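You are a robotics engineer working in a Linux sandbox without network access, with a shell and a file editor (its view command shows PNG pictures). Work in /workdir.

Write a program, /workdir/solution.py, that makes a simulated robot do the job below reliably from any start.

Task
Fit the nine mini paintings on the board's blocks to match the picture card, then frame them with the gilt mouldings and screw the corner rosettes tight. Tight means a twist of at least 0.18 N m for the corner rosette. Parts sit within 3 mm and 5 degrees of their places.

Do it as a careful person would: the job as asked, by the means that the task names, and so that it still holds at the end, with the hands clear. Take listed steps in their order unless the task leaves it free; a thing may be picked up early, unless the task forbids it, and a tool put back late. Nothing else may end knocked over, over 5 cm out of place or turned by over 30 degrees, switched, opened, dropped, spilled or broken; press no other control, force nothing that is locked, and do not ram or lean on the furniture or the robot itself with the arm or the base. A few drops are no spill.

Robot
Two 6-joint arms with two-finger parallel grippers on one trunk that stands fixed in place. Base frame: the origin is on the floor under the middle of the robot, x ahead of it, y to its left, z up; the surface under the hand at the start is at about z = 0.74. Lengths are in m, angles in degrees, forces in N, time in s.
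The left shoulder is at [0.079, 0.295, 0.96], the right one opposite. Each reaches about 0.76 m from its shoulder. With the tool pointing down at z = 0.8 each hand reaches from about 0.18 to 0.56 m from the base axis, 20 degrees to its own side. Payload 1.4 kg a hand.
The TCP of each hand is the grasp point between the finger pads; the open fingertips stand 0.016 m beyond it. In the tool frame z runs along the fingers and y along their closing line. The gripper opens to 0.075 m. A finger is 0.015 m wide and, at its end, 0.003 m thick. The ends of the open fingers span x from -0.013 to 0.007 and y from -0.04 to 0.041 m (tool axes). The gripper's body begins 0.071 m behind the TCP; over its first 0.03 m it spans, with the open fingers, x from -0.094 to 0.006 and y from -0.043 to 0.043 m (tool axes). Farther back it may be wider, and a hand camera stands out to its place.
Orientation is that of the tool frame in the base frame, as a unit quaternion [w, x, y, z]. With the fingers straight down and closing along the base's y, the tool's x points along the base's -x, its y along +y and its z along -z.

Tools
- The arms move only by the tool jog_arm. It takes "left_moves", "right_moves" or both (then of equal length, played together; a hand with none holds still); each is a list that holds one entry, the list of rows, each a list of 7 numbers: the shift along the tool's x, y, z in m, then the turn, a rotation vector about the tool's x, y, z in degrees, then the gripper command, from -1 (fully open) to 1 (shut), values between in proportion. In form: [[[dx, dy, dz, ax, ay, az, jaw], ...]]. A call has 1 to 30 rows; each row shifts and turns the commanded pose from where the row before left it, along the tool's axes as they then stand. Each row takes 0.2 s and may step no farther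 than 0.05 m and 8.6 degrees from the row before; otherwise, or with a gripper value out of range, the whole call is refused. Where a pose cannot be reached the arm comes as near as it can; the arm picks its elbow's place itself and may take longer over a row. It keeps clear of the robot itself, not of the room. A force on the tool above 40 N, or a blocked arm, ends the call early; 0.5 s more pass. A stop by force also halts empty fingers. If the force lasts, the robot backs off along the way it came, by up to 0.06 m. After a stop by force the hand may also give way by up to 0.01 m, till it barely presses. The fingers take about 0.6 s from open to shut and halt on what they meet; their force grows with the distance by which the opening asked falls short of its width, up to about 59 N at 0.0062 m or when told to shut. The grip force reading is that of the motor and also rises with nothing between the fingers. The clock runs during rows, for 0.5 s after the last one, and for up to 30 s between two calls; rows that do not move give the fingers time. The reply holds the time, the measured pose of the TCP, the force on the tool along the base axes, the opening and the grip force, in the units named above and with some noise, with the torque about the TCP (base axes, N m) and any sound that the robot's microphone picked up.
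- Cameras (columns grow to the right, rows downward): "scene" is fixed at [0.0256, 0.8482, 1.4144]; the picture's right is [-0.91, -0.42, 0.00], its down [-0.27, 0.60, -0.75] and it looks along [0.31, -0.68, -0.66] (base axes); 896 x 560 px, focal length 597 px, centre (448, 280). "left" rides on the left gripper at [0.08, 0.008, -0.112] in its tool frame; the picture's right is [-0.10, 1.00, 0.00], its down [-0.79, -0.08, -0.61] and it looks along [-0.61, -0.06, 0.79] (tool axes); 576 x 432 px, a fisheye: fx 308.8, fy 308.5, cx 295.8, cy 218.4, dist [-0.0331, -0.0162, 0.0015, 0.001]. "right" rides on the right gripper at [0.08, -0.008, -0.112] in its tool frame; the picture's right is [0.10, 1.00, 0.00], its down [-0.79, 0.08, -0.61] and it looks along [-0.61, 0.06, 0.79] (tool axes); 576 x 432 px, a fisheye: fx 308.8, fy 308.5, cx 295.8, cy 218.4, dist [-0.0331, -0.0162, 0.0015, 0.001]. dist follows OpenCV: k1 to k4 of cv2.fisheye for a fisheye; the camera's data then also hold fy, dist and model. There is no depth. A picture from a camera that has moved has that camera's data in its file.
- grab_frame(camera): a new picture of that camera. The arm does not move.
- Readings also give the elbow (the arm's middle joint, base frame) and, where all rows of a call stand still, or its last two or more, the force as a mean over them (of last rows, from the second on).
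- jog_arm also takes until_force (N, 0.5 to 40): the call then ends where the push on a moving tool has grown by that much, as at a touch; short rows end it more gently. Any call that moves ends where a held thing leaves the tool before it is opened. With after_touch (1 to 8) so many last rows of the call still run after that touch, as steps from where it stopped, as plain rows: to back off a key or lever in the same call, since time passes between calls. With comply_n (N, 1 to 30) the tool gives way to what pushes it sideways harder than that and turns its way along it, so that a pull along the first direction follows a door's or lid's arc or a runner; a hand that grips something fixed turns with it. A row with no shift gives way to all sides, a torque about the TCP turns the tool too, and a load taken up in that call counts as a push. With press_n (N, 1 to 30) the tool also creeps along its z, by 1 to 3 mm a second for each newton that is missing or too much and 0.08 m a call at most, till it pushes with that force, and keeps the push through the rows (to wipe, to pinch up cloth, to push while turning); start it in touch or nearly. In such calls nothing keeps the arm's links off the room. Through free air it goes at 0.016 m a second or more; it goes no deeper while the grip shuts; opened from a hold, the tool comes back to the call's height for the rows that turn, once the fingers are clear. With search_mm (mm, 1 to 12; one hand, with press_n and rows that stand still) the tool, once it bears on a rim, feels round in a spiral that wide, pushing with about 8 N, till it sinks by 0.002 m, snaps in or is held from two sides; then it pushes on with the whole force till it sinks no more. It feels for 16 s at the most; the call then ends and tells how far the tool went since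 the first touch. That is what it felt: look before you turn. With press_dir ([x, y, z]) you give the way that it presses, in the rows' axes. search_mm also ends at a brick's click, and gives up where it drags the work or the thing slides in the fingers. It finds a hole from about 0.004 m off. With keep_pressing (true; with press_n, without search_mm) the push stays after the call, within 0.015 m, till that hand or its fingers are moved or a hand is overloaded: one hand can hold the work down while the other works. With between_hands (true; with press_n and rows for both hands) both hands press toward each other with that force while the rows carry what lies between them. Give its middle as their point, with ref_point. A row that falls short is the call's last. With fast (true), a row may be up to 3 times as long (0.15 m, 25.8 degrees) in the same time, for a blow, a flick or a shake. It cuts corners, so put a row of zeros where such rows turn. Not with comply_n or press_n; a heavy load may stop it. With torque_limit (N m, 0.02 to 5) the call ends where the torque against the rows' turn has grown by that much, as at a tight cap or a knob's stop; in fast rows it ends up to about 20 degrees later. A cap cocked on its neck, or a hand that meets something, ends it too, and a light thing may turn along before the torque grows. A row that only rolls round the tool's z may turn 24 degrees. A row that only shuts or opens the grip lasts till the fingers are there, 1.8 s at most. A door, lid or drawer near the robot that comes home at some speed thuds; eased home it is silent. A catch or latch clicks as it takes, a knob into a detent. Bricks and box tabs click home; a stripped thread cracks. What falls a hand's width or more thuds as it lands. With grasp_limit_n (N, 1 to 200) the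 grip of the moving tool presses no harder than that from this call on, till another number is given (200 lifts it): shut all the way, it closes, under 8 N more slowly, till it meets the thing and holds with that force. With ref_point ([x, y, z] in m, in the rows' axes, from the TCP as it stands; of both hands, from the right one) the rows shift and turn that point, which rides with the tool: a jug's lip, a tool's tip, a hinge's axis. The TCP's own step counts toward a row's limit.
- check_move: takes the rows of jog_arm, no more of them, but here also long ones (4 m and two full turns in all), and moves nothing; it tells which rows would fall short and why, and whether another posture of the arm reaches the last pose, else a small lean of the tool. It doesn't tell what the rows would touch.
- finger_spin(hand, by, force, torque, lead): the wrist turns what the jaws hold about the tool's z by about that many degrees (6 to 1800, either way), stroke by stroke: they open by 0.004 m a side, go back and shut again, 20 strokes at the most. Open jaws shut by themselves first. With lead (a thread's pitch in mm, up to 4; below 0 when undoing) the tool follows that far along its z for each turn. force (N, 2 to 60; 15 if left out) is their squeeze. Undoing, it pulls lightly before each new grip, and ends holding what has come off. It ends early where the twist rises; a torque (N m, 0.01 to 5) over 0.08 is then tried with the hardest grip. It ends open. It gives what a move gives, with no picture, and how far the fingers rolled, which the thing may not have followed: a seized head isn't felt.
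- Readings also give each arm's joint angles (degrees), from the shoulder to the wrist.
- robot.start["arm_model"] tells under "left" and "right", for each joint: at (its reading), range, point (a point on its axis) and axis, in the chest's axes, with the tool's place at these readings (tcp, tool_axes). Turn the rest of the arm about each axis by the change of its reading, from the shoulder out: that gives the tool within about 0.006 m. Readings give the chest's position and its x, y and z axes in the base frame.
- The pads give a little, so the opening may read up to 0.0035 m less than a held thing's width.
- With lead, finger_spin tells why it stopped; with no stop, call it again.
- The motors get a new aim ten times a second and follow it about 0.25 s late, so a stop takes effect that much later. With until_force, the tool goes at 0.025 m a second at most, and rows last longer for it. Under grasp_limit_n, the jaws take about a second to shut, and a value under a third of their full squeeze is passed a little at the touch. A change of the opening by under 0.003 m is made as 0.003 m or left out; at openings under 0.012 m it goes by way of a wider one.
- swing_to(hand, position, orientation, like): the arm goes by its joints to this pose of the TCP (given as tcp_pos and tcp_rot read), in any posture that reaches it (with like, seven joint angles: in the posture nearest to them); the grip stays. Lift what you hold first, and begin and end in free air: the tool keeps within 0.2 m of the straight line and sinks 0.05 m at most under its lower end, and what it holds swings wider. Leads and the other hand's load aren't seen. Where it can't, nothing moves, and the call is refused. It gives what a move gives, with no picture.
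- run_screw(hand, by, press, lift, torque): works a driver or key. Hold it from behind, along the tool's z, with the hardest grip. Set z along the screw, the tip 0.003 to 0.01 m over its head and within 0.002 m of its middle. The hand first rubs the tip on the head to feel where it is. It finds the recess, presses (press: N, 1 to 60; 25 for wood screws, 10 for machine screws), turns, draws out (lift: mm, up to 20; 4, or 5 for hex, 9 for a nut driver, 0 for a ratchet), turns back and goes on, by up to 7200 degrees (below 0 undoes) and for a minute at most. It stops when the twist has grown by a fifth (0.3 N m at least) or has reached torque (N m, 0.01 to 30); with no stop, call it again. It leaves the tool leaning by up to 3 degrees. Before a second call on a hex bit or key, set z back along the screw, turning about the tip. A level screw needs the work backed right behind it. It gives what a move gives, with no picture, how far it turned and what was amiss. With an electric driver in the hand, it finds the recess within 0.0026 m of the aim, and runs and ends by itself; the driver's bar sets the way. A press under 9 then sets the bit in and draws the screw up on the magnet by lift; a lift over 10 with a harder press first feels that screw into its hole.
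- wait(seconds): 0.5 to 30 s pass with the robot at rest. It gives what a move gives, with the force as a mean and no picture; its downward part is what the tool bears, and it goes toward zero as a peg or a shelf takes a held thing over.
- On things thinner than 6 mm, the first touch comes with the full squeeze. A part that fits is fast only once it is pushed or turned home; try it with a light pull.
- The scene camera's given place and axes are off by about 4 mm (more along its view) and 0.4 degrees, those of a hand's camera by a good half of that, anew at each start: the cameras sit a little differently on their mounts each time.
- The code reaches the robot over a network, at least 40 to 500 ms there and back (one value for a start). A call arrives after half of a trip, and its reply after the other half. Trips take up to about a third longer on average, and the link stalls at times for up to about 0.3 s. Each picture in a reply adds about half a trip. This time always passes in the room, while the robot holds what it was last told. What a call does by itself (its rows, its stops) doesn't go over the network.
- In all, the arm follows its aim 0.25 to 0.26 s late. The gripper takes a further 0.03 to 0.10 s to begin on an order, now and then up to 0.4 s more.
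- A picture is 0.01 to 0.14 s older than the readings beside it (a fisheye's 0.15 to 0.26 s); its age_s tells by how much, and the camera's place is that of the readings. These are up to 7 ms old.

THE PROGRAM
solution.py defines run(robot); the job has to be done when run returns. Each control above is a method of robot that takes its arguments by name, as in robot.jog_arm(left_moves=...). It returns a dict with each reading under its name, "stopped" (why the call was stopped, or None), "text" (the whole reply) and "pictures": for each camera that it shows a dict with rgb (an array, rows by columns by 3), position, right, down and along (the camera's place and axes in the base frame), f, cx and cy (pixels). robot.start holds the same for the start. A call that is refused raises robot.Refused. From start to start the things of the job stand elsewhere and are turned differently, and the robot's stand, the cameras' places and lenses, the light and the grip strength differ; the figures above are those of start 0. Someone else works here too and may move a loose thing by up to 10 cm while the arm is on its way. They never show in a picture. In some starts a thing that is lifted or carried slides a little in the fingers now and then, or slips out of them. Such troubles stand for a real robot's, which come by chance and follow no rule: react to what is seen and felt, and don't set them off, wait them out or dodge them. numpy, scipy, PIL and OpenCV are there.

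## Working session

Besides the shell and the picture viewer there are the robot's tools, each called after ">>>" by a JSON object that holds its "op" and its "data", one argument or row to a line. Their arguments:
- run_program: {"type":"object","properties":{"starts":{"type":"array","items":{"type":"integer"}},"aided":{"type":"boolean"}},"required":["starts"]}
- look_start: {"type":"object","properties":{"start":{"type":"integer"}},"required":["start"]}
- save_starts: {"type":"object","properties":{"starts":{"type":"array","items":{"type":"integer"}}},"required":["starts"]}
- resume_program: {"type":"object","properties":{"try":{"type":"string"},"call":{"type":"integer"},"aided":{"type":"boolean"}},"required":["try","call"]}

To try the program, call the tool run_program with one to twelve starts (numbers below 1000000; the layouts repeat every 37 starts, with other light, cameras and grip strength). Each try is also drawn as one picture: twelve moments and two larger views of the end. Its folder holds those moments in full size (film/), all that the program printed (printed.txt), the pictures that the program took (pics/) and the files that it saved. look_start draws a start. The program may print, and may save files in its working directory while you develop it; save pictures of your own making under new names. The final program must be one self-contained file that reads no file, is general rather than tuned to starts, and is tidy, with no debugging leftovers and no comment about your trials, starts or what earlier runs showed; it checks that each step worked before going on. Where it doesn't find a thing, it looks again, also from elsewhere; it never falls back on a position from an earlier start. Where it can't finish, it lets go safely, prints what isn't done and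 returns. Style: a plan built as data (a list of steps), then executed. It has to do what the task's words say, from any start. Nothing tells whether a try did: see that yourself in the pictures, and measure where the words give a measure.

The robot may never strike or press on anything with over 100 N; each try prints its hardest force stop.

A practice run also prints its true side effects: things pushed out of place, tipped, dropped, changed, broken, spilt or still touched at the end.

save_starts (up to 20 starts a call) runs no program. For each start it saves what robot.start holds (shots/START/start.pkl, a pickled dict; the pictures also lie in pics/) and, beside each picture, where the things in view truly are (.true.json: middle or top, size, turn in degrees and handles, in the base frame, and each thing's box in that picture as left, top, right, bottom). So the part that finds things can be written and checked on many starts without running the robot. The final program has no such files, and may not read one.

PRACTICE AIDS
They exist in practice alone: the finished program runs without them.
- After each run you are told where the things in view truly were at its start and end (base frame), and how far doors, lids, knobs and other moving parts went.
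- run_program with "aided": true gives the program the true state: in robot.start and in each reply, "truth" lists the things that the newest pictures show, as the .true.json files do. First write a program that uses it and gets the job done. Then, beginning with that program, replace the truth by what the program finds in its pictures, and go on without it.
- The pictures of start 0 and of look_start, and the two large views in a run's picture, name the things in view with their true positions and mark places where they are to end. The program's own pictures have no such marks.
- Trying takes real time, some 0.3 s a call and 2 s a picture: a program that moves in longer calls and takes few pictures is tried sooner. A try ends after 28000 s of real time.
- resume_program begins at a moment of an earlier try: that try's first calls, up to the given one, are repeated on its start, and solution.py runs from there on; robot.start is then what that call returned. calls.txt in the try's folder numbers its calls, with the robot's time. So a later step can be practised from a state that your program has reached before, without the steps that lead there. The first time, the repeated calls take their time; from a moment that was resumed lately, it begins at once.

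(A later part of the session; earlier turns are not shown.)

```bash
cd /workdir; cat src/g_room.py; cat dev/runner.py; cat dev/tr.sh
```

```text
# --------------------------------------------------------------------------- grasps and ways

HOVER, CLOSE, WIDE, FINGER_END = 0.045, 4 * MM, 12 * MM, 0.025
HEADINGS = turn(Z, np.arange(0, 360, 15) * DEG)
RUN_UP, PUSHES = 0.018, np.arange(0.02, 0.15, 0.02)
FIRST_TURN, STROKE = 90 * DEG, 180 * DEG


@dataclass
class Hop:
    """One carry of a part: by which arm and grasp, from where to where, and whether that is its goal."""
    effort: float
    part: Part
    arm: Arm
    grasp: np.ndarray
    source: np.ndarray
    target: np.ndarray
    final: bool


def raised(pose, height):
    return shift(z=max(0, height - pose[2, 3])) @ pose


def turns_of(kind, pose):
    """The poses that count as the same: a rosette may be turned anyhow."""
    return pose @ HEADINGS[:None if kind is ROSETTE else 1]


class Room:
    """The free space over the table, as if one part were not there."""

    def __init__(self, scene, arms, without=None):
        self.scene, self.arms = scene, arms
        relief = scene.relief(without)
        self.charts = {margin: widened(relief, margin) for margin in (0, CLOSE, WIDE)}

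    def meets(self, points, margin):
        """Whether each set of points comes within a margin of something on the table."""
        heights = at(self.charts[margin], points)
        return ((heights > 0) & (TABLE + heights + margin > points[..., 2])).any(-1)

    def hand_efforts(self, arm, hands, cloud, spare=2 * MM):
        """How awkward hand poses are: infinitely, where they are blocked or lack that much reach to spare."""
        efforts = np.full(hands.shape[:-2], np.inf)
        usable = arm.reaches(hands, spare) & arm.reaches(shift(z=HOVER) @ hands, spare - 4 * MM)
        hands = hands[usable]
        points = apply(hands, cloud)
        strain = np.interp(arm.solve(hands)[1], (0, 0.012, 0.02, 0.03), (3, 1.6, 0.5, 0)) + 0.4 * ~arm.reaches(hands, 15 * MM)
        x, y, _ = place_of(hands @ arm.mount()).T
        strain += 2 * ((x < 0.16) & (abs(y) < 0.46))  # the robot's platform hides the fingers' work from the camera
        blocked = self.meets(points[:, cloud[:, 2] > FINGER_END], 0) | arm.meets_body(hands, cloud)
        efforts[usable] = np.where(blocked, np.inf, 4 * self.meets(points, 0) + 1.5 * self.meets(points, CLOSE) + strain)
        return efforts

    def efforts(self, kind, poses, fingers=True, spare=2 * MM):
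        """The effort of each grasp, by each arm, on a part at each pose; the fingers' ends may be left out."""
        cloud = hand_cloud(kind.width + 4 * MM)
        cloud = cloud if fingers else cloud[cloud[:, 2] > FINGER_END]
        efforts = np.stack([self.hand_efforts(arm, poses[:, None] @ kind.grasps, cloud, spare) for arm in self.arms], 1)
        _, offset, _, tilt = kind.grips
        return efforts + ((tilt - 10) / 50) ** 2 + 0.8 * (abs(offset) > 0.06)

    def fitting(self, kind, board, place, stroke=STROKE):
        """The poses in which a part fits a place on the board, and the efforts of putting it there.
        A rosette needs room for a stroke, which best begins with the camera facing the board."""
        _, offset, _, tilt = kind.grips
        poses = turns_of(kind, board @ place)
        efforts = self.efforts(kind, poses, False, 8 * MM) + ((tilt - 10) / 25) ** 2
        if kind is ROSETTE:
            efforts = np.mean([np.roll(efforts, step, 0) for step in range(round(stroke / DEG / 15) + 1)], 0)
            efforts += 2.5 * np.maximum(HEADINGS[:, :2, X] @ unit(place_of(place)[:2]), 0)[:, None, None] ** 2
        suitable = ((offset < 0) == (kind is MOULDING)) & (abs(tilt) <= kind.most_tilt)
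        return poses, np.where(suitable, efforts, np.inf)

    def spots(self, part, near, random, keep_clear=0):
        """Free spots on the table where a part can be laid down, and the efforts of doing so."""
        x, y, yaw = random.uniform((0.2, -0.6, 0), (0.65, 0.6, 2 * np.pi), (4000, 3)).T
        poses = upright(x, y, TABLE, yaw)
        taken = self.charts[WIDE] + widened(self.scene.off_table + keep_clear, WIDE) + (GRID_X < 0.19)
        poses = poses[~at(taken, apply(poses, part.shape[0].hull)).any(-1)][:500]
        return poses, self.efforts(part.kind, poses) + norm(place_of(poses) - place_of(near), axis=1)[:, None, None]

    def pushes(self, part):
        """Contacts on a part's rim (x along the push), and the efforts of pushing it there
        with the shut fingers by each length in PUSHES and taking it in the pose that it swings into."""
        points, outward, _ = (some[::len(some) // 16] for some in part.shape[0].rim)
        contacts = levelled(part.pose) @ upright(*points.T, 0, np.arctan2(-outward[:, Y], -outward[:, X]))
        slants = np.tile((-20 * DEG, 0, 20 * DEG), len(contacts))
        contacts = contacts.repeat(3, 0) @ turn(Z, slants)
        trailing, hull, troubles, efforts = inv(contacts) @ levelled(part.pose), part.shape[0].hull, 0, []
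        starts, on_card = self.efforts(FINGER, contacts @ shift(-RUN_UP)), at(self.scene.card_relief, part.hull).max()
        for length in PUSHES:
            swing = PUSHES[0] * trailing[:, Y, 3] / ((points ** 2).sum(1).mean() / 2 + (trailing[:, :2, 3] ** 2).sum(1))
            trailing, slants = turn(Z, swing) @ trailing, slants - swing
            poses = contacts @ shift(length) @ trailing
            astray = (at(self.scene.off_table, apply(poses, hull * 0.6)).any(1)
                      | (at(self.scene.card_relief, apply(poses, hull)).max(1) > on_card + 4 * MM))
            troubles += 0.1 + slants ** 2 + 2 * (at(self.charts[0], apply(poses, hull)) > 0).mean(1) + np.where(astray, np.inf, 0)
            pushing = np.maximum(starts, self.efforts(FINGER, contacts @ shift(length))).min((1, 2))
            remote = norm(abs(place_of(poses)[:, :2]) - (0.38, 0.3), axis=1)
            efforts.append(troubles + pushing + np.minimum(self.efforts(part.kind, poses).min((1, 2)), 3 + 30 * remote))
        return contacts, np.array(efforts)

    def next_hop(self, part, goals, spots, noise):
        """The first carry on the easiest way to a goal, which may lead over spots and both arms."""
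        sources = turns_of(part.kind, levelled(part.pose))
        taking = self.efforts(part.kind, sources)
        taking += noise(taking.shape)
        targets, laying = (np.concatenate(pair) for pair in zip(goals, spots))
        final = np.arange(len(targets)) < len(goals[0])
        onward = laying + np.where(final, 0, np.inf)[:, None, None]
        for _ in range(3):
            to_go = np.where(final, 0, 1.5 + (laying + onward.min(0)).min((1, 2)))
            onward = laying + to_go[:, None, None]
        totals = taking.min(0) + onward.min(0)
        arm, grasp = np.unravel_index(totals.argmin(), totals.shape)
        target = onward[:, arm, grasp].argmin()
        return Hop(totals.min(), part, self.arms[arm], part.kind.grasps[grasp], sources[taking[:, arm, grasp].argmin()],
                   targets[target], final[target])

    def way(self, arm, goal):
        """Joint angles along a free way to a hand pose."""
        cloud = hand_cloud(max(arm.gap, arm.opening))
        if arm.held:
            cloud = np.vstack([cloud, apply(arm.load, arm.held.shape[0].hull)])
        ways = [[goal]]
        for height in min(arm.hand[2, 3], goal[2, 3]) + np.array([0.03, 0.07, 0.12, 0.2, 0.28]):
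            ways += [[raised(arm.hand, height), *hub, raised(goal, height), goal]
                     for hub in ([], [stance(0.38, 0.25 * arm.side, height, 0, 10)])]
        troubles = []
        for waypoints in ways:
            joints = arm.route(waypoints, stride=0.02)
            hands = arm.hand_at(joints)
            points = apply(hands, cloud)
            cramped = ((joints < JOINT_LOW) | (joints > JOINT_HIGH)).any(1) | (joints[:, 2] < 28 * DEG)
            troubles.append((self.meets(points, WIDE) + 3 * cramped + 10 * (self.meets(points, 0) | arm.meets_body(hands, cloud))).sum())
            if not troubles[-1]:
                break
        path = np.vstack([arm.joints, arm.route(ways[np.argmin(troubles)])])
        return np.vstack([path[1:-1], path[-2] + np.outer((0.5, 0.8, 0.94, 1), path[-1] - path[-2])])

    def viewpoints(self, arm, target):
        """The free hand poses from which a place can be seen."""
        heading, tilt, height = np.array(list(product(range(-180, 180, 15), (-10, 5, 20, 35), (0.09, 0.14, 0.22)))).T
        hands = stance(*place_of(target)[:2], TABLE, heading, tilt) @ shift(0.02, 0, height)
        cloud = hand_cloud(FULLY_OPEN)
        return hands[arm.reaches(hands, 0.01) & ~self.meets(apply(hands, cloud), WIDE) & ~arm.meets_body(hands, cloud)]

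    def view_efforts(self, view, hands, part):
        """How poorly a fitted part and the paintings would show with a view's hand in these poses."""
        x, y, z = place_of(inv(part.pose) @ hands @ view.arm.mount()).T
        off = (x, abs(y) - 0.11, z - 0.22, 0.05 * (y < 0)) if part.kind is MOULDING else (np.hypot(x, y) - 0.1, z - 0.2)
        paintings = place_of(self.scene.board @ PAINTING_PLACES)
        overhead = (part.kind is MOULDING) & (abs(y) < 0.3 * z)
        return (10 * norm(off, axis=0) + 100 * overhead - 4 * view.shows(part.hull, hands).mean(1)
                - 1.5 * view.shows(paintings, hands).mean(1) + 0.15 * norm(view.arm.solve(hands)[0] - view.arm.joints, axis=1))

    def outlooks(self, arm, target, count):
        """Hand poses that show a place from postures as different as can be."""
        hands = self.viewpoints(arm, target)
        if not len(hands):
            return hands
        postures = arm.solve(hands)[0] * (1, 1, 0.6, 1, 2, 0.5)
        chosen = [postures[:, 5].argmax()]
        while len(chosen) < count:
            chosen.append(norm(postures[:, None] - postures[chosen], axis=2).min(1).argmax())
        return hands[sorted(chosen, key=lambda index: postures[index, 5])]

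    def work_effort(self, board, kinds):
        """The effort of fitting what is still to do of some kinds, with the board at this pose."""
        return sum(self.fitting(kind, board, place)[1].min() for kind in kinds for place in PLACES[kind]
                   if not (part := self.scene.part_at(place)) or kind is ROSETTE and not part.tight)

    def working_pose(self):
        """The pose of the board at and around which the hands can best work on it, with its feet on the table."""
        boards = upright(np.arange(0.35, 0.44, 6 * MM)[:, None], np.array([-0.02, 0, 0.02]), TABLE, 0)
        efforts = np.array([[min(self.work_effort(board, (MOULDING, ROSETTE)), 30) for board in row] for row in boards])
        efforts += 30 * at(self.scene.off_table, apply(boards, BOARD[0].hull * 0.88)).any(-1)
        efforts = efforts[:-2] + efforts[1:-1] + efforts[2:]
        return boards[1:-1][np.unravel_index(efforts.argmin(), efforts.shape)]
"""dev wrapper: traces skills, logs calls, writes checkpoints. Used as: solution.py = source + 'from runner import wrap; run=wrap(globals())'"""
import pickle,time,os,json,traceback,functools,sys
import numpy as np
np.set_printoptions(precision=1,suppress=True,linewidth=220)
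class Stop(Exception): pass
class Rec:
    def __init__(s,robot,n=0):
        s.robot=robot;s.start=robot.start;s.Refused=robot.Refused;s.n=n;s.clock=0;s.f=open('calls.pkl','wb');s.pics=0;s.truth=robot.start.get('truth');s.last=robot.start
    def __getattr__(s,name):
        if name.startswith('__'): raise AttributeError(name)
        def f(**k):
            s.n+=1;r=getattr(s.robot,name)(**k);rr={a:b for a,b in r.items() if a!='pictures'};s.clock=r.get('clock',s.clock)
            if name=='grab_frame': s.pics+=1
            else: s.last=r
            if 'truth' in r: s.truth=r['truth']
            pickle.dump((s.n,name,k,rr),s.f);s.f.flush()
            if r.get('stopped') or any('sound' in a or 'reach' in a for a in r) or name in('finger_spin',): s.log('  !',name,r['text'].replace('\n',' | ')[:700] if name=='finger_spin' else [(a,r[a]) for a in r if a=='stopped' or 'sound' in a or 'reach' in a])
            return r
        return f
def wrap_run(G,resume=None,patch=None):
    def run(robot):
        np=G['np'];inv=np.linalg.inv;MM=.001;DEG=np.pi/180;out=open('trace.txt','w');t0=time.time();depth=[0]
        R=Rec(robot)
        def log(*a): print('%4d %6.1f'%(R.n,R.clock),' '*depth[0],*a,file=out,flush=True)
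        R.log=log;G['log']=log
        fmt=G['fmt']=lambda T:np.round(G['step_of'](T)/([MM]*3+[DEG]*3),1)
        def desc(T): return '(%.3f %.3f %.3f h%.0f t%.0f)'%(*T[:3,3],G['yaw_of'](T)/DEG,np.degrees(np.arcsin(T[2,0]))*1)
        def hook(cls,name,after=None,before=None):
            o=getattr(cls,name)
            def f(*a,**k):
                if before: log(name,*before(*a,**k));depth[0]+=1
                try: r=o(*a,**k)
                finally:
                    if before: depth[0]-=1
                if after: log(name,*after(r,*a,**k))
                return r
            setattr(cls,name,f)
        Job,Scene,Arm,View=G['Job'],G['Scene'],G['Arm'],G['View']
        ofit=G['fit_within'];last=[None]
        def fit(*a,**k): last[0]=ofit(*a,**k);return last[0]
        G['fit_within']=fit;q=lambda:'n%d s%.2f'%(last[0].count,last[0].support)
        os.makedirs('views',exist_ok=True);olook=Job.look
        def look(s,a):
            v=olook(s,a);v.n=R.n
            pickle.dump(dict(arm=a.name,joints=a.joints,gap=a.gap,cal=a.calibration,frame=a.frame,mount=a.given_mount,load=a.load if a.held else None,held=s.scene.parts.index(a.held) if a.held else None,board=s.scene.board,
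                parts=[(p.pose,p.place) for p in s.scene.parts],lens={k:x for k,x in v.lens.items() if k!='rgb'},png=G['cv2'].imencode('.png',v.lens['rgb'])[1]),open('views/%d.pkl'%R.n,'wb'))
            return v
        Job.look=look
        hook(Job,'take',before=lambda s,h:(h.arm.name,h.part.kind.name,s.scene.parts.index(h.part),'from',desc(h.source@h.grasp),'to',desc(h.target@h.grasp),'final' if h.final else 'stage','e%.1f'%h.effort))
        hook(Job,'lower',after=lambda r,s,a,h,w:(fmt(inv(h)@a.hand),r));hook(Job,'grasp',after=lambda r,s,a,h,w,l:('gap',a.gap))
        LL=[];osl=Job.see_load
        def see_load(s,v):
            r=osl(s,v);LL[:]=[fmt(v.arm.load)[[0,2]],'p%.1f'%(np.arctan2(v.arm.load[0,2],v.arm.load[2,2])/DEG),q().split()[1]] if r else ['-']
            if sys._getframe(1).f_code.co_name!='see_work': log('see_load',*LL)
            return r
        Job.see_load=see_load
        hook(Job,'see_work',after=lambda r,s,a:(fmt(inv(min(G['PAINTING_PLACES'] if a.held.kind.name=='painting' else G['MOULDING_PLACES'] if a.held.kind.name=='moulding' else G['ROSETTE_PLACES'],key=lambda p:np.linalg.norm((p-r)[:2,3])))@r),'B',fmt(s.scene.board)[[0,1,5]],q(),'F',a.force,'L',*LL))
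        hook(Job,'steer',before=lambda *a,**k:());hook(Job,'is_fast',after=lambda r,s,a:(r,'Fz',a.force[2],'z%.1f'%((inv(s.scene.board)@a.hand@a.load)[2,3]/MM-33.5)));hook(Job,'touch',after=lambda r,s,a,p:('%.1f'%((r-(s.scene.board@p)[2,3])/MM),'kin',fmt(inv(s.hand_for(a,p))@a.hand)[:3],'Fz',a.force[2]))
        hook(Job,'lay_down',before=lambda s,a,T:(desc(T),))
        hook(Job,'find',before=lambda s,p:(p.kind.name,))
        hook(Job,'slide_board',before=lambda s,g,w:(desc(s.scene.board),desc(g)),after=lambda r,s,g,w:(desc(s.scene.board),))
        hook(Arm,'haul',before=lambda a,g,w:(desc(a.hand),'to',desc(g)),after=lambda r,a,g,w:(fmt(inv(g)@a.hand),'gap',a.gap))
        osend=Arm.send
        def send(a,aims,**k):
            r=osend(a,aims,**k)
            if sys._getframe(1).f_code.co_name=='haul': log('step',desc(a.hand),'lean%.1f'%(G['lean_of'](a.hand)/DEG),'F',a.force,'gap',a.gap)
            return r
        Arm.send=send
        hook(Job,'push',before=lambda s,p,c,l:(p.kind.name,desc(p.pose),desc(c),'%.2f'%l),after=lambda r,s,p,c,l:(None if p.pose is None else desc(p.pose),))
        hook(Job,'turn_over',before=lambda s,p:(p.kind.name,desc(p.pose)),after=lambda r,s,p:(None if p.pose is None else desc(p.pose),p.face_down))
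        hook(Job,'tip_over',before=lambda s,p:(desc(p[0]),))
        hook(Job,'get_to_know',after=lambda r,s,a:(a.name,desc(r[1]),a.fingertips is not None,a.calibration/([DEG]*6+[MM]*3+[DEG]*2+[MM]*3+[DEG]*3)))
        hook(Job,'survey',after=lambda r,s:([None if p.pose is None else desc(p.pose) for p in s.scene.parts],))
        hook(Job,'nudge',before=lambda s,p,x,pl,r=.03:('%.2f'%x,pl,r));hook(Job,'stroke',after=lambda r,s,a,h,gently:(r,'z%.1f'%((inv(s.scene.board)@a.hand)[2,3]/MM),'turned %.0f'%((G['yaw_of'](inv(a.hand)@h[0])/DEG+30)%360-30),'T',a.torque[2],'F',a.force,'gap',a.gap))
        hook(Job,'look_at',after=lambda r,s,p:(r.arm.name,desc(r.hand),'eye',fmt(inv(p.pose)@r.camera)[:3].round(),q()))
        hook(Scene,'gaps',after=lambda r,s,v,p:(None if r is None else r/MM,q()))
        hook(Scene,'sits',after=lambda r,s,v,p:(r,fmt(inv(s.board@p.place)@last[0].pose),q(),'B',fmt(s.board)[[0,1,2,5]]))
        osight=Scene.sight
        def sight(s,v,p,g,*a,**k):
            r=osight(s,v,p,g,*a,**k)
            if sys._getframe(1).f_code.co_name not in('<listcomp>','identify','see_load','sits'): log(' sight',p.kind.name,*(('OK',fmt(inv(g)@r.pose),'n%d s%.2f'%(r.count,r.support)) if r else ('FAIL',fmt(inv(g)@last[0].pose),q())))
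            return r
        Scene.sight=sight
        if resume: R.start=pickle.load(open('/workdir/shots/0/start.pkl','rb'))
        job=Job(R)
        if resume:
            ck=pickle.load(open(resume(robot) if callable(resume) else resume,'rb'));R.n=ck['n'];restore(G,job,ck)
        if resume: dump(G,job,R.n)
        oatt=G['attempt'];bad=[];LIMIT=G.setdefault('LIMIT',[22])
        def attempt(j,name,action):
            if j.scene.parts and not any(a.held for a in j.arms): dump(G,j,R.n)
            if len(bad)>LIMIT[0] and name not in('recover','clear the hands'): raise Stop()
            log('=====',name,'real %.0f cpu %.0f'%(time.time()-t0,time.process_time()))
            def act():
                try: action()
                except (G['Setback'],R.Refused) as e: log('SETBACK',repr(e));bad.append(e);depth[0]=0;raise
            return oatt(j,name,act)
        G['attempt']=attempt;G['Job']=lambda r:job;G['JobClass']=Job
        try:
            if patch: patch(G,job,R)
            G['plain_run'](R)
        except Stop: log('STOPPED');print('dev stop')
        except Exception: log(traceback.format_exc());print(traceback.format_exc()[-900:])
        log('END real %.0f cpu %.0f pics %d'%(time.time()-t0,time.process_time(),R.pics))
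    return run
def places(G): return G['PAINTING_PLACES']+G['MOULDING_PLACES']+G['ROSETTE_PLACES']
def dump(G,j,n):
    S=j.scene;P=places(G);os.makedirs('ck',exist_ok=True)
    if not os.path.exists('ck/maps.npz'): np.savez_compressed('ck/maps.npz',off_table=S.off_table,card_relief=S.card_relief)
    pickle.dump(dict(n=n,maps=os.path.abspath('ck/maps.npz'),arms=[{k:v for k,v in a.__dict__.items() if k not in('robot','picture')} for a in j.arms],
        scene={k:v for k,v in S.__dict__.items() if k not in('parts','paintings','off_table','card_relief')},
        parts=[dict({k:v for k,v in p.__dict__.items() if k not in('kind','front','place')},kind=p.kind.name,art=p.front[0].colour,place=next((i for i,x in enumerate(P) if x is p.place),None)) for p in S.parts]),open('ck/%d.pkl'%n,'wb'))
def restore(G,j,ck):
    S=j.scene;P=places(G);S.__dict__.update(ck['scene']);S.__dict__.update(np.load(ck['maps']));S.parts=[]
    for a,d in zip(j.arms,ck['arms']): a.__dict__.update(d)
    for d in ck['parts']:
        d=dict(d);k=d.pop('kind').upper();art=d.pop('art');pl=d.pop('place')
        p=G['Part'](G[k],G['painting_shape'](art) if k=='PAINTING' else G[k+'_SHAPE']);p.__dict__.update(d);p.place=None if pl is None else P[pl];S.parts.append(p)
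        if k=='ROSETTE' and pl is not None: p.place=min(G['ROSETTE_PLACES'],key=lambda x:np.linalg.norm((S.board@x-p.pose)[:2,3]))
    S.paintings=S.parts[:9]
    if S.board_home is None: S.board_home=G['upright'](.50,.03,.74,.3)
    if S.working_pose is None and G.get('WANT_WP',True):
        ps,S.parts=S.parts,[];S.working_pose=j.room().working_pose();S.parts=ps
#!/bin/bash
# tr.sh RUN FROM TO : compact trace
awk -v a=${2:-0} -v b=${3:-99999} '$1>=a && $1<=b' /workdir/runs/$1/trace.txt | sed -E 's/^ *([0-9]+) +[0-9.]+ /\1/; s/ +/ /g; s/\[ /[/g; s/ \]/]/g; s/ real [0-9]+ cpu [0-9]+//' | cut -c1-${4:-150}
```

```bash
cd /workdir; wc -l runs/050_start{3704,3705,3710}/trace.txt; cat runs/050_start3710/printed.txt | tail -20; grep -n "start rosette 2\|check moulding 1" runs/050_start3710/trace.txt | head -20
```

```text
   522 runs/050_start3704/trace.txt
   568 runs/050_start3705/trace.txt
   708 runs/050_start3710/trace.txt
  1798 total
fit painting 3: the painting is not where it was
fit painting 4: the painting lies out of this grasp's reach
fit painting 3: the spot on the table is not free
check moulding 1: the moulding does not sit in its place
start rosette 2: the board is not where it was
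start rosette 2: the board is not where it was
start rosette 2: the board is not where it was
start rosette 2: the board is not where it was
start rosette 2: the board is not where it was
start rosette 2: the board is not where it was
start rosette 2: the board is not where it was
start rosette 2: the board is not where it was
Not done: start rosette 2; tighten rosette 1; tighten rosette 2; tighten rosette 3; tighten rosette 4; check painting 1; check painting 2; check painting 3; check painting 4; check painting 5; check painting 6; check painting 7; check painting 8; check painting 9; slide the board back
362: 890 1378.1  ===== check moulding 1 real 1544 cpu 133
425:1048 1647.6  ===== start rosette 2 real 1754 cpu 153
448:1094 1725.6  ===== check moulding 1 real 1813 cpu 156
488:1165 1853.3  ===== check moulding 1 real 1939 cpu 163
516:1212 1946.8  ===== check moulding 1 real 2029 cpu 167
519:1215 1953.4  ===== start rosette 2 real 2033 cpu 168
542:1260 2033.9  ===== check moulding 1 real 2087 cpu 171
545:1263 2040.4  ===== start rosette 2 real 2091 cpu 171
568:1304 2116.7  ===== check moulding 1 real 2139 cpu 174
571:1306 2121.0  ===== start rosette 2 real 2142 cpu 175
594:1348 2198.6  ===== check moulding 1 real 2188 cpu 177
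597:1351 2205.0  ===== start rosette 2 real 2191 cpu 178
620:1389 2278.5  ===== check moulding 1 real 2236 cpu 181
623:1391 2282.9  ===== start rosette 2 real 2239 cpu 181
646:1435 2364.0  ===== check moulding 1 real 2288 cpu 184
649:1438 2370.4  ===== start rosette 2 real 2291 cpu 184
672:1484 2454.4  ===== check moulding 1 real 2344 cpu 187
675:1486 2458.8  ===== start rosette 2 real 2347 cpu 188
703:1539 2557.5  ===== check moulding 1 real 2408 cpu 193
```

```bash
cd /workdir; dev/tr.sh 050_start3710 1000 1265 170; ls runs/050_start3710/views | sort -n | tr '\n' ' ' | tail -c 700
```

```text
1001 see_work [2.7 25.1 5.4 -0. -0.1 0.3] B [410.6 -1.4 -0.3] n707 s0.79 F [0.3 -0.8 -1.] L -
1007 see_work [4.1 23.5 -1.2 -0.2 -0.2 -0.1] B [410.8 -0.6 -0.1] n683 s0.81 F [0.6 -0.3 -0.1] L -
1013 see_work [-0.5 10.2 3.7 -0.1 0.1 0.2] B [411.7 -1.3 -0.3] n686 s0.81 F [0. 0.7 -0.5] L -
1018 see_work [1.4 11.1 4. -0. -0.1 -0.] B [411.6 -0.8 -0.2] n691 s0.81 F [1.7 1. 0.4] L -
1024 see_work [2.2 8.5 1.4 -0.6 -0.3 0.1] B [411.4 -0.4 -0.2] n677 s0.80 F [1.2 0.6 -0.7] L -
1024 steer
1027 see_work [1.1 0.1 3.4 0.8 0.1 0.3] B [411. -0.6 -0.2] n708 s0.87 F [2. -0.3 -0.5] L -
1027 steer
1030 see_work [0.2 2.3 2.4 0.6 0.2 0.] B [411.4 -1.2 -0.3] n691 s0.84 F [-1.3 -0.2 0.1] L -
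1039 look_at right (0.498 -0.007 0.881 h15 t21) eye [43. -141. 222.] n328 s0.69
1039 gaps [4.2 3.7] n76 s1.00
1039 ===== check moulding 2
1042 look_at left (0.410 0.147 0.877 h-90 t20) eye [2. 142. 217.] n856 s0.79
1042 gaps [2.9 0.1] n67 s1.00
1042 ===== check moulding 3
1045 look_at right (0.407 -0.144 0.879 h90 t19) eye [-2. 144. 226.] n884 s0.78
1045 gaps [2.3 -0.3] n68 s1.00
1045 ===== check moulding 4
1048 look_at left (0.265 0.000 0.879 h-0 t20) eye [6. 142. 218.] n909 s0.82
1048 gaps [-0.2 1.7] n68 s1.00
1048 ===== start rosette 2
1048 take right rosette 10 from (0.421 -0.474 0.743 h-0 t10) to (0.522 -0.115 0.776 h119 t10) final e0.1
1051 sight rosette OK [-1.6 1.3 0. 0.1 -0.4 0.] n64 s1.00
1056 sight rosette OK [0. 0.1 0.8 0.1 -0.3 0.] n64 s1.00
1059 lower [0.1 0.4 1.4 0. 0.2 -0.] True
1062 grasp gap 0.0307
1064 see_load [-1.1 -2.2] p9.6 s0.98
1067 SETBACK Setback('the board is not where it was')
1067 ===== recover
1073 is_fast False Fz -0.6 z25.4
1077 see_load [-0.9 -2.2] p9.6 s1.00
1077 lay_down (0.555 -0.345 0.740 h74 t0)
1080 see_load [-1. -2.2] p9.2 s0.98
1082 lower [-0.2 1.8 3.1 0.4 0.2 -0.1] True
1086 ===== check moulding 2
1089 look_at left (0.410 0.147 0.877 h-90 t20) eye [2. 144. 217.] n871 s0.80
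1089 gaps [3. 0.2] n67 s1.00
1089 ===== check moulding 3
1092 look_at right (0.410 -0.144 0.879 h90 t20) eye [-8. 143. 225.] n868 s0.78
1092 gaps [2.3 -0.3] n68 s1.00
1092 ===== check moulding 4
1094 look_at right (0.265 0.001 0.878 h0 t20) eye [-7. 146. 221.] n930 s0.84
1094 gaps [0.5 1.9] n68 s1.00
1094 ===== check moulding 1
1097 look_at left (0.500 0.004 0.880 h-14 t20) eye [-43. -140. 219.] n340 s0.74
1097 gaps [4.2 2.9] n76 s1.00
1097 ===== start rosette 3
1097 take right rosette 10 from (0.553 -0.344 0.744 h74 t10) to (0.297 -0.116 0.776 h15 t10) final e0.0
1101 sight rosette OK [0.2 1.9 -1.6 -0.1 -0.2 0.] n64 s1.00
1106 sight rosette OK [-0.3 -0.2 1.3 -0.2 -0.2 -0.] n64 s1.00
1109 lower [1.2 0.1 3.3 0. -0. -0.] True
1112 grasp gap 0.0307
1115 see_load [-0.6 -2.2] p9.2 s0.98
1117 see_work [2.9 -1.7 23.3 -0.3 0.1 15.9] B [409. -1.7 -1.1] n488 s0.84 F [1.5 0.6 -0.2] L [-0.6 -2.2] p9.2 s1.00
1119 see_work [-0.4 -4.1 6.9 -0.3 0.3 15.1] B [409.3 -1.7 -0.9] n434 s0.86 F [-1.3 0.8 0.7] L [-0.6 -2.2] p9.2 s1.00
1122 touch 1.8 kin [-1. -0.7 0.9] Fz 6.9
1124 see_work [-0.9 4.3 4.7 0.2 -0.2 14.9] B [408.5 -1.9 -0.9] n408 s0.87 F [-0.3 -0.8 -0.7] L [-0.6 -2.2] p9.2 s1.00
1125 touch 1.2 kin [-0.6 -1. 0.6] Fz 5.3
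1127 see_work [2.3 1.2 6.8 0. -0.1 15.1] B [408.3 -1.9 -1.1] n438 s0.85 F [0.5 1.6 -1.5] L [0.4 -3.9] p9.2 s1.00
1129 touch -0.7 kin [-0.1 -0.9 -1.3] Fz 4.4
1131 see_work [-0.2 -0.8 5.5 -0.1 0.1 15.] B [408.5 -1.8 -0.9] n436 s0.87 F [-0.1 0.1 -0.6] L [0.4 -3.9] p9.2 s1.00
1132 touch -0.1 kin [-1.4 -0.5 -0.5] Fz 4.5
1134 see_work [1.5 -0.4 5.3 -0. 0.2 15.1] B [408. -1.7 -0.9] n430 s0.86 F [-0.9 -0.2 -0.4] L [0.4 -3.9] p9.2 s0.97
1135 touch 0.1 kin [-0.1 -0.7 -0.7] Fz 5.8
1137 see_work [1.6 -0.2 5.3 0.1 -0.1 14.9] B [408.2 -1.5 -0.9] n446 s0.87 F [0.5 0.4 -1.1] L [0.5 -3.9] p9.2 s0.97
1138 touch 0.1 kin [0.1 -0.6 -0.8] Fz 6.0
1140 see_work [-1.7 -1.9 5.3 -0.2 0.2 14.9] B [409. -1.8 -0.9] n424 s0.86 F [1. 0.3 -0.7] L [0.4 -3.9] p9.2 s0.97
1142 touch -0.2 kin [-0.9 -0.4 -0.9] Fz 5.3
1144 see_work [0.8 0.3 4.8 -0.1 0.3 15.1] B [408.8 -2.3 -1.] n425 s0.86 F [-0.1 -0.4 -0.1] L [0.4 -3.9] p9.2 s0.97
1145 touch 0.2 kin [-0.7 -0.6 -0.6] Fz 6.4
1147 see_work [1.7 0.6 4.6 -0.2 0.2 14.7] B [408.5 -1.7 -0.9] n429 s0.86 F [-0.5 -0.4 -0.3] L [0.4 -3.9] p9.2 s1.00
1149 touch -1.4 kin [0.2 -0.3 -2.2] Fz 5.4
1151 is_fast True Fz -4.4 z-2.9
1156 sits True [-0.7 -0.7 -1.6 0. -0. -0.] n32 s1.00 B [408.8 0.4 738.5 -0.7]
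1156 ===== check moulding 2
1159 look_at left (0.409 0.147 0.878 h-90 t20) eye [0. 142. 218.] n875 s0.79
1159 gaps [2.6 0.2] n67 s1.00
1159 ===== check moulding 3
1162 look_at right (0.405 -0.144 0.877 h90 t20) eye [-6. 143. 223.] n854 s0.77
1162 gaps [2.1 -0.4] n68 s1.00
1162 ===== check moulding 4
1165 look_at left (0.264 -0.000 0.879 h0 t20) eye [5. 142. 218.] n885 s0.80
1165 gaps [0.6 1.8] n68 s1.00
1165 ===== check moulding 1
1168 look_at left (0.496 -0.009 0.875 h15 t20) eye [28. -147. 214.] n391 s0.74
1168 gaps [3.9 2.9] n76 s1.00
1168 ===== start rosette 4
1168 take right rosette 12 from (0.319 -0.483 0.742 h-0 t10) to (0.301 0.113 0.777 h45 t10) final e0.0
1171 sight rosette OK [-0.9 1.8 1.2 0. -0.4 0.] n64 s1.00
1173 sight rosette OK [-0.3 -0. 0.6 -0.1 -0.2 -0.] n62 s0.97
1174 lower [-0.1 -0.2 0.2 -0. -0.1 0.2] True
1175 grasp gap 0.0304
1177 see_load [-0.6 -2.1] p9.4 s0.98
1179 see_work [-0.1 -6.3 20.8 -0.5 0.3 45.8] B [409.1 -0.1 -1.1] n821 s0.85 F [0.6 -0.8 -0.1] L [-0.5 -2.1] p9.4 s1.00
1181 see_work [-0.4 -5.9 2.5 -0.4 0.7 45.5] B [409.4 -0.5 -1.2] n712 s0.80 F [-0.2 0.2 0.2] L [-0.6 -2.1] p9.4 s1.00
1184 touch 0.8 kin [1.2 0.4 0.2] Fz 2.8
1186 see_work [-3.7 1.9 6. 0.4 0.1 44.9] B [409.3 -0.3 -1.2] n565 s0.75 F [-1.1 -1.7 0.7] L [-0.6 -2.1] p9.4 s1.00
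1188 touch 1.0 kin [-0.9 -0.1 0.8] Fz 2.1
1190 see_work [-2.9 -0.3 2. -0.5 0.1 44.8] B [409.7 -0.2 -1.2] n585 s0.75 F [0.4 1.9 0.1] L [0.1 -3.2] p9.4 s1.00
1192 touch -1.9 kin [0.9 0.3 -2.4] Fz 2.4
1197 is_fast True Fz -4.5 z-2.6
1202 sits True [-0.2 -0.7 -2.3 0. -0. -0.] n32 s1.00 B [410.5 -0.1 739.6 -1.]
1202 ===== check moulding 2
1206 look_at left (0.412 0.146 0.878 h-90 t20) eye [4. 142. 218.] n886 s0.81
1206 gaps [2.9 -0.] n67 s1.00
1206 ===== check moulding 3
1209 look_at right (0.408 -0.143 0.879 h90 t20) eye [-6. 142. 225.] n871 s0.78
1209 gaps [2.2 -0.5] n68 s1.00
1209 ===== check moulding 4
1212 look_at left (0.263 0.001 0.878 h0 t20) eye [7. 142. 217.] n915 s0.83
1212 gaps [0.6 1.6] n67 s1.00
1212 ===== check moulding 1
1215 look_at left (0.497 -0.004 0.879 h0 t20) eye [-6. -147. 218.] n309 s0.67
1215 gaps [4.1 2.8] n76 s1.00
1215 ===== start rosette 2
1215 take right rosette 14 from (0.522 -0.440 0.741 h-30 t10) to (0.526 -0.117 0.776 h120 t10) final e0.3
1218 sight rosette OK [-0.3 -0.4 1.7 0. -0.4 0.] n64 s1.00
1223 sight rosette OK [0.1 -0.2 1.1 0.1 -0.4 0.] n64 s1.00
1227 lower [-0.9 -0.2 0.8 0. 0.3 -0.] True
1229 grasp gap 0.0307
1231 see_load [-0.7 -2.] p8.9 s0.96
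1234 SETBACK Setback('the board is not where it was')
1234 ===== recover
1239 is_fast False Fz -0.7 z26.8
1243 see_load [-0.5 -2.] p8.9 s1.00
1243 lay_down (0.514 -0.198 0.740 h115 t0)
1245 see_load [-0.7 -1.9] p8.8 s1.00
1247 lower [-0.5 -0.7 2.6 -0.4 0.1 -0.1] True
1251 ===== check moulding 2
1254 look_at left (0.411 0.145 0.878 h-90 t20) eye [4. 141. 218.] n877 s0.79
1254 gaps [2.9 -0.3] n67 s1.00
1254 ===== check moulding 3
1257 look_at right (0.408 -0.145 0.879 h90 t20) eye [-6. 144. 225.] n855 s0.77
1257 gaps [2.2 -0.6] n68 s1.00
1257 ===== check moulding 4
1260 look_at left (0.264 -0.000 0.878 h-0 t20) eye [6. 142. 218.] n918 s0.83
1260 gaps [0.7 1.6] n67 s1.00
1260 ===== check moulding 1
1263 look_at left (0.498 -0.010 0.878 h15 t20) eye [28. -146. 217.] n367 s0.72
1263 gaps [3.9 2.8] n76 s1.00
1263 ===== start rosette 2
1263 take right rosette 14 from (0.515 -0.199 0.743 h115 t10) to (0.528 -0.118 0.777 h120 t10) final e0.3
02.pkl 1206.pkl 1209.pkl 1212.pkl 1215.pkl 1218.pkl 1223.pkl 1231.pkl 1234.pkl 1243.pkl 1245.pkl 1254.pkl 1257.pkl 1260.pkl 1263.pkl 1266.pkl 1269.pkl 1274.pkl 1277.pkl 1287.pkl 1289.pkl 1298.pkl 1301.pkl 1304.pkl 1306.pkl 1309.pkl 1312.pkl 1319.pkl 1322.pkl 1331.pkl 1333.pkl 1342.pkl 1345.pkl 1348.pkl 1351.pkl 1354.pkl 1356.pkl 1360.pkl 1363.pkl 1372.pkl 1374.pkl 1383.pkl 1386.pkl 1389.pkl 1391.pkl 1394.pkl 1396.pkl 1404.pkl 1407.pkl 1418.pkl 1420.pkl 1429.pkl 1432.pkl 1435.pkl 1438.pkl 1441.pkl 1446.pkl 1453.pkl 1456.pkl 1466.pkl 1469.pkl 1478.pkl 1481.pkl 1484.pkl 1486.pkl 1490.pkl 1493.pkl 1498.pkl 1500.pkl 1503.pkl 1509.pkl 1512.pkl 1522.pkl 1524.pkl 1533.pkl 1536.pkl 1539.pkl 1542.pkl 
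```

```bash
cd /workdir/dev; cat rv.py; cat t_board2.py; python rv.py 050_start3710 1067,1234,1277,1215 2 1.3
```

```text
"""replay helpers for traced runs"""
import sys; sys.path.insert(0,'/workdir/dev')
from lab import *
load(globals())
import runner
WANT_WP=False
START=pickle.load(open('/workdir/shots/0/start.pkl','rb'))
class Rb: start=START
def calls(d):
    f=open(f'/workdir/runs/{d}/calls.pkl','rb');o=[]
    while True:
        try: o.append(pickle.load(f))
        except EOFError: return o
def fmt(T): return np.round(step_of(T)/([MM]*3+[DEG]*3),1)
def job_at(d,n):
    import os
    ks=sorted(int(f[:-4]) for f in os.listdir(f'/workdir/runs/{d}/ck') if f.endswith('pkl'));k=max([x for x in ks if x<=n] or ks[:1])
    j=Job(Rb);runner.restore(globals(),j,pickle.load(open(f'/workdir/runs/{d}/ck/{k}.pkl','rb')));return j
def view_at(d,n,j=None):
    j=j or job_at(d,n);r=pickle.load(open(f'/workdir/runs/{d}/views/{n}.pkl','rb'));a=j.arms[r['arm']=='right']
    a.joints,a.gap,a.calibration,a.frame,a.given_mount,a.load=r['joints'],r['gap'],r['cal'],r['frame'],r['mount'],r['load']
    if 'slack' in r: a.slack=r['slack']
    P=runner.places(globals());j.scene.board=r['board']
    for p,(T,pl) in zip(j.scene.parts,r['parts']): p.pose=T;p.place=None if pl is None else next(x for x in P if np.allclose(x,pl))
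    a.held=None if r['held'] is None else j.scene.parts[r['held']]
    return j,View(a,dict(r['lens'],rgb=cv2.imdecode(r['png'],1)))
def overlay(v,items=(),S=2,clear=None,crop=None):
    im=cv2.resize(v.lens['rgb'],None,fx=S,fy=S,interpolation=cv2.INTER_CUBIC)
    cs,_=cv2.findContours(cv2.resize(v.clear if clear is None else clear,None,fx=S,fy=S),cv2.RETR_LIST,cv2.CHAIN_APPROX_NONE);cv2.drawContours(im,cs,-1,(255,0,255),1)
    for sh,T in items:
        P=visible_edges(sh,apply(inv(T),place_of(v.camera)))[0]
        for u in (v.pixels(apply(T,P))+.5)*S-.5: cv2.circle(im,tuple(np.round(u*16).astype(int)),12,(0,255,0),-1,cv2.LINE_AA,4)
    if crop is not None:
        c=np.round(v.pixels(np.array(crop[0]))*S).astype(int);h=int(crop[1]*S);im=cv2.copyMakeBorder(im,h,h,h,h,0);c=np.clip(c,0,[int(576*S),int(432*S)]);im=im[c[1]:c[1]+2*h,c[0]:c[0]+2*h]
    return im
def show(d,ns,cols=2,S=1.3,crop=None):
    ims=[]
    for n in ns:
        j,v=view_at(d,n);it=[(BOARD+j.scene.shape_of(j.scene.fitted()),j.scene.board)]+[(p.shape,p.pose) for p in j.scene.loose() if p.pose is not None]
        if v.arm.held: it.append((v.arm.held.shape,v.hand@v.arm.load))
        im=overlay(v,it,S,crop=crop and (place_of(v.hand),crop));cv2.putText(im,str(n),(5,20),0,.7,(255,255,0),2);ims.append(im)
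    sheet(ims,'/workdir/tmp/a.png',cols)
def probe_im(v,shape,T,clear,S=3,win=2.5):
    p=Probes(v,shape,T,clear,8);off,st=p.nearest(win);P,O,_=visible_edges(shape,apply(inv(T),place_of(v.camera)));U=v.pixels(apply(T,P))
    im=cv2.resize(v.lens['rgb'],None,fx=S,fy=S,interpolation=cv2.INTER_CUBIC)
    for u,o,s,ok in zip(U,off,st,p.usable):
        if ok: cv2.circle(im,tuple(np.round(((u+.5)*S-.5)*16).astype(int)),16,(0,255,0) if abs(o)<1 and s>.4 else (255,0,0) if s<=.4 else (0,255,255) if o>0 else (255,0,255),-1,cv2.LINE_AA,4)
    U=U[p.usable];lo=np.maximum((U.min(0)-15)*S,0).astype(int);hi=((U.max(0)+15)*S).astype(int);return im[lo[1]:hi[1],lo[0]:hi[0]]
if __name__=='__main__':
    a=sys.argv;show(a[1],[int(x) for x in a[2].split(',')],int(a[3]) if len(a)>3 else 2,float(a[4]) if len(a)>4 else 1.3,int(a[5]) if len(a)>5 else None)
import re,sys
from rv import *
rng=np.random.default_rng(1);N=F=W=0
for run in sys.argv[1:]:
    L=open(f'/workdir/runs/{run}/trace.txt').read().splitlines()
    ns=sorted({int(m.group(1)) for l in L if (m:=re.search(r'^\s*(\d+).*?(see_work|sits|look_at) ',l))})
    for n in ns[1::4]:
        try: j,v=view_at(run,n)
        except Exception: continue
        S=j.scene;N+=1
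        if not S.sight_board(v): F+=1;print('miss',run,n);continue
        B=S.board
        if S.sight_board(v,guess=B@upright(*rng.uniform(.008,.03)*unit(rng.normal(size=2)),0,rng.normal(0,2*DEG))) and miss(S.board,B)[0]>.003: W+=1;print('wrong',run,n,fmt(inv(B)@S.board),len(S.fitted()))
print(N,F,W)
```

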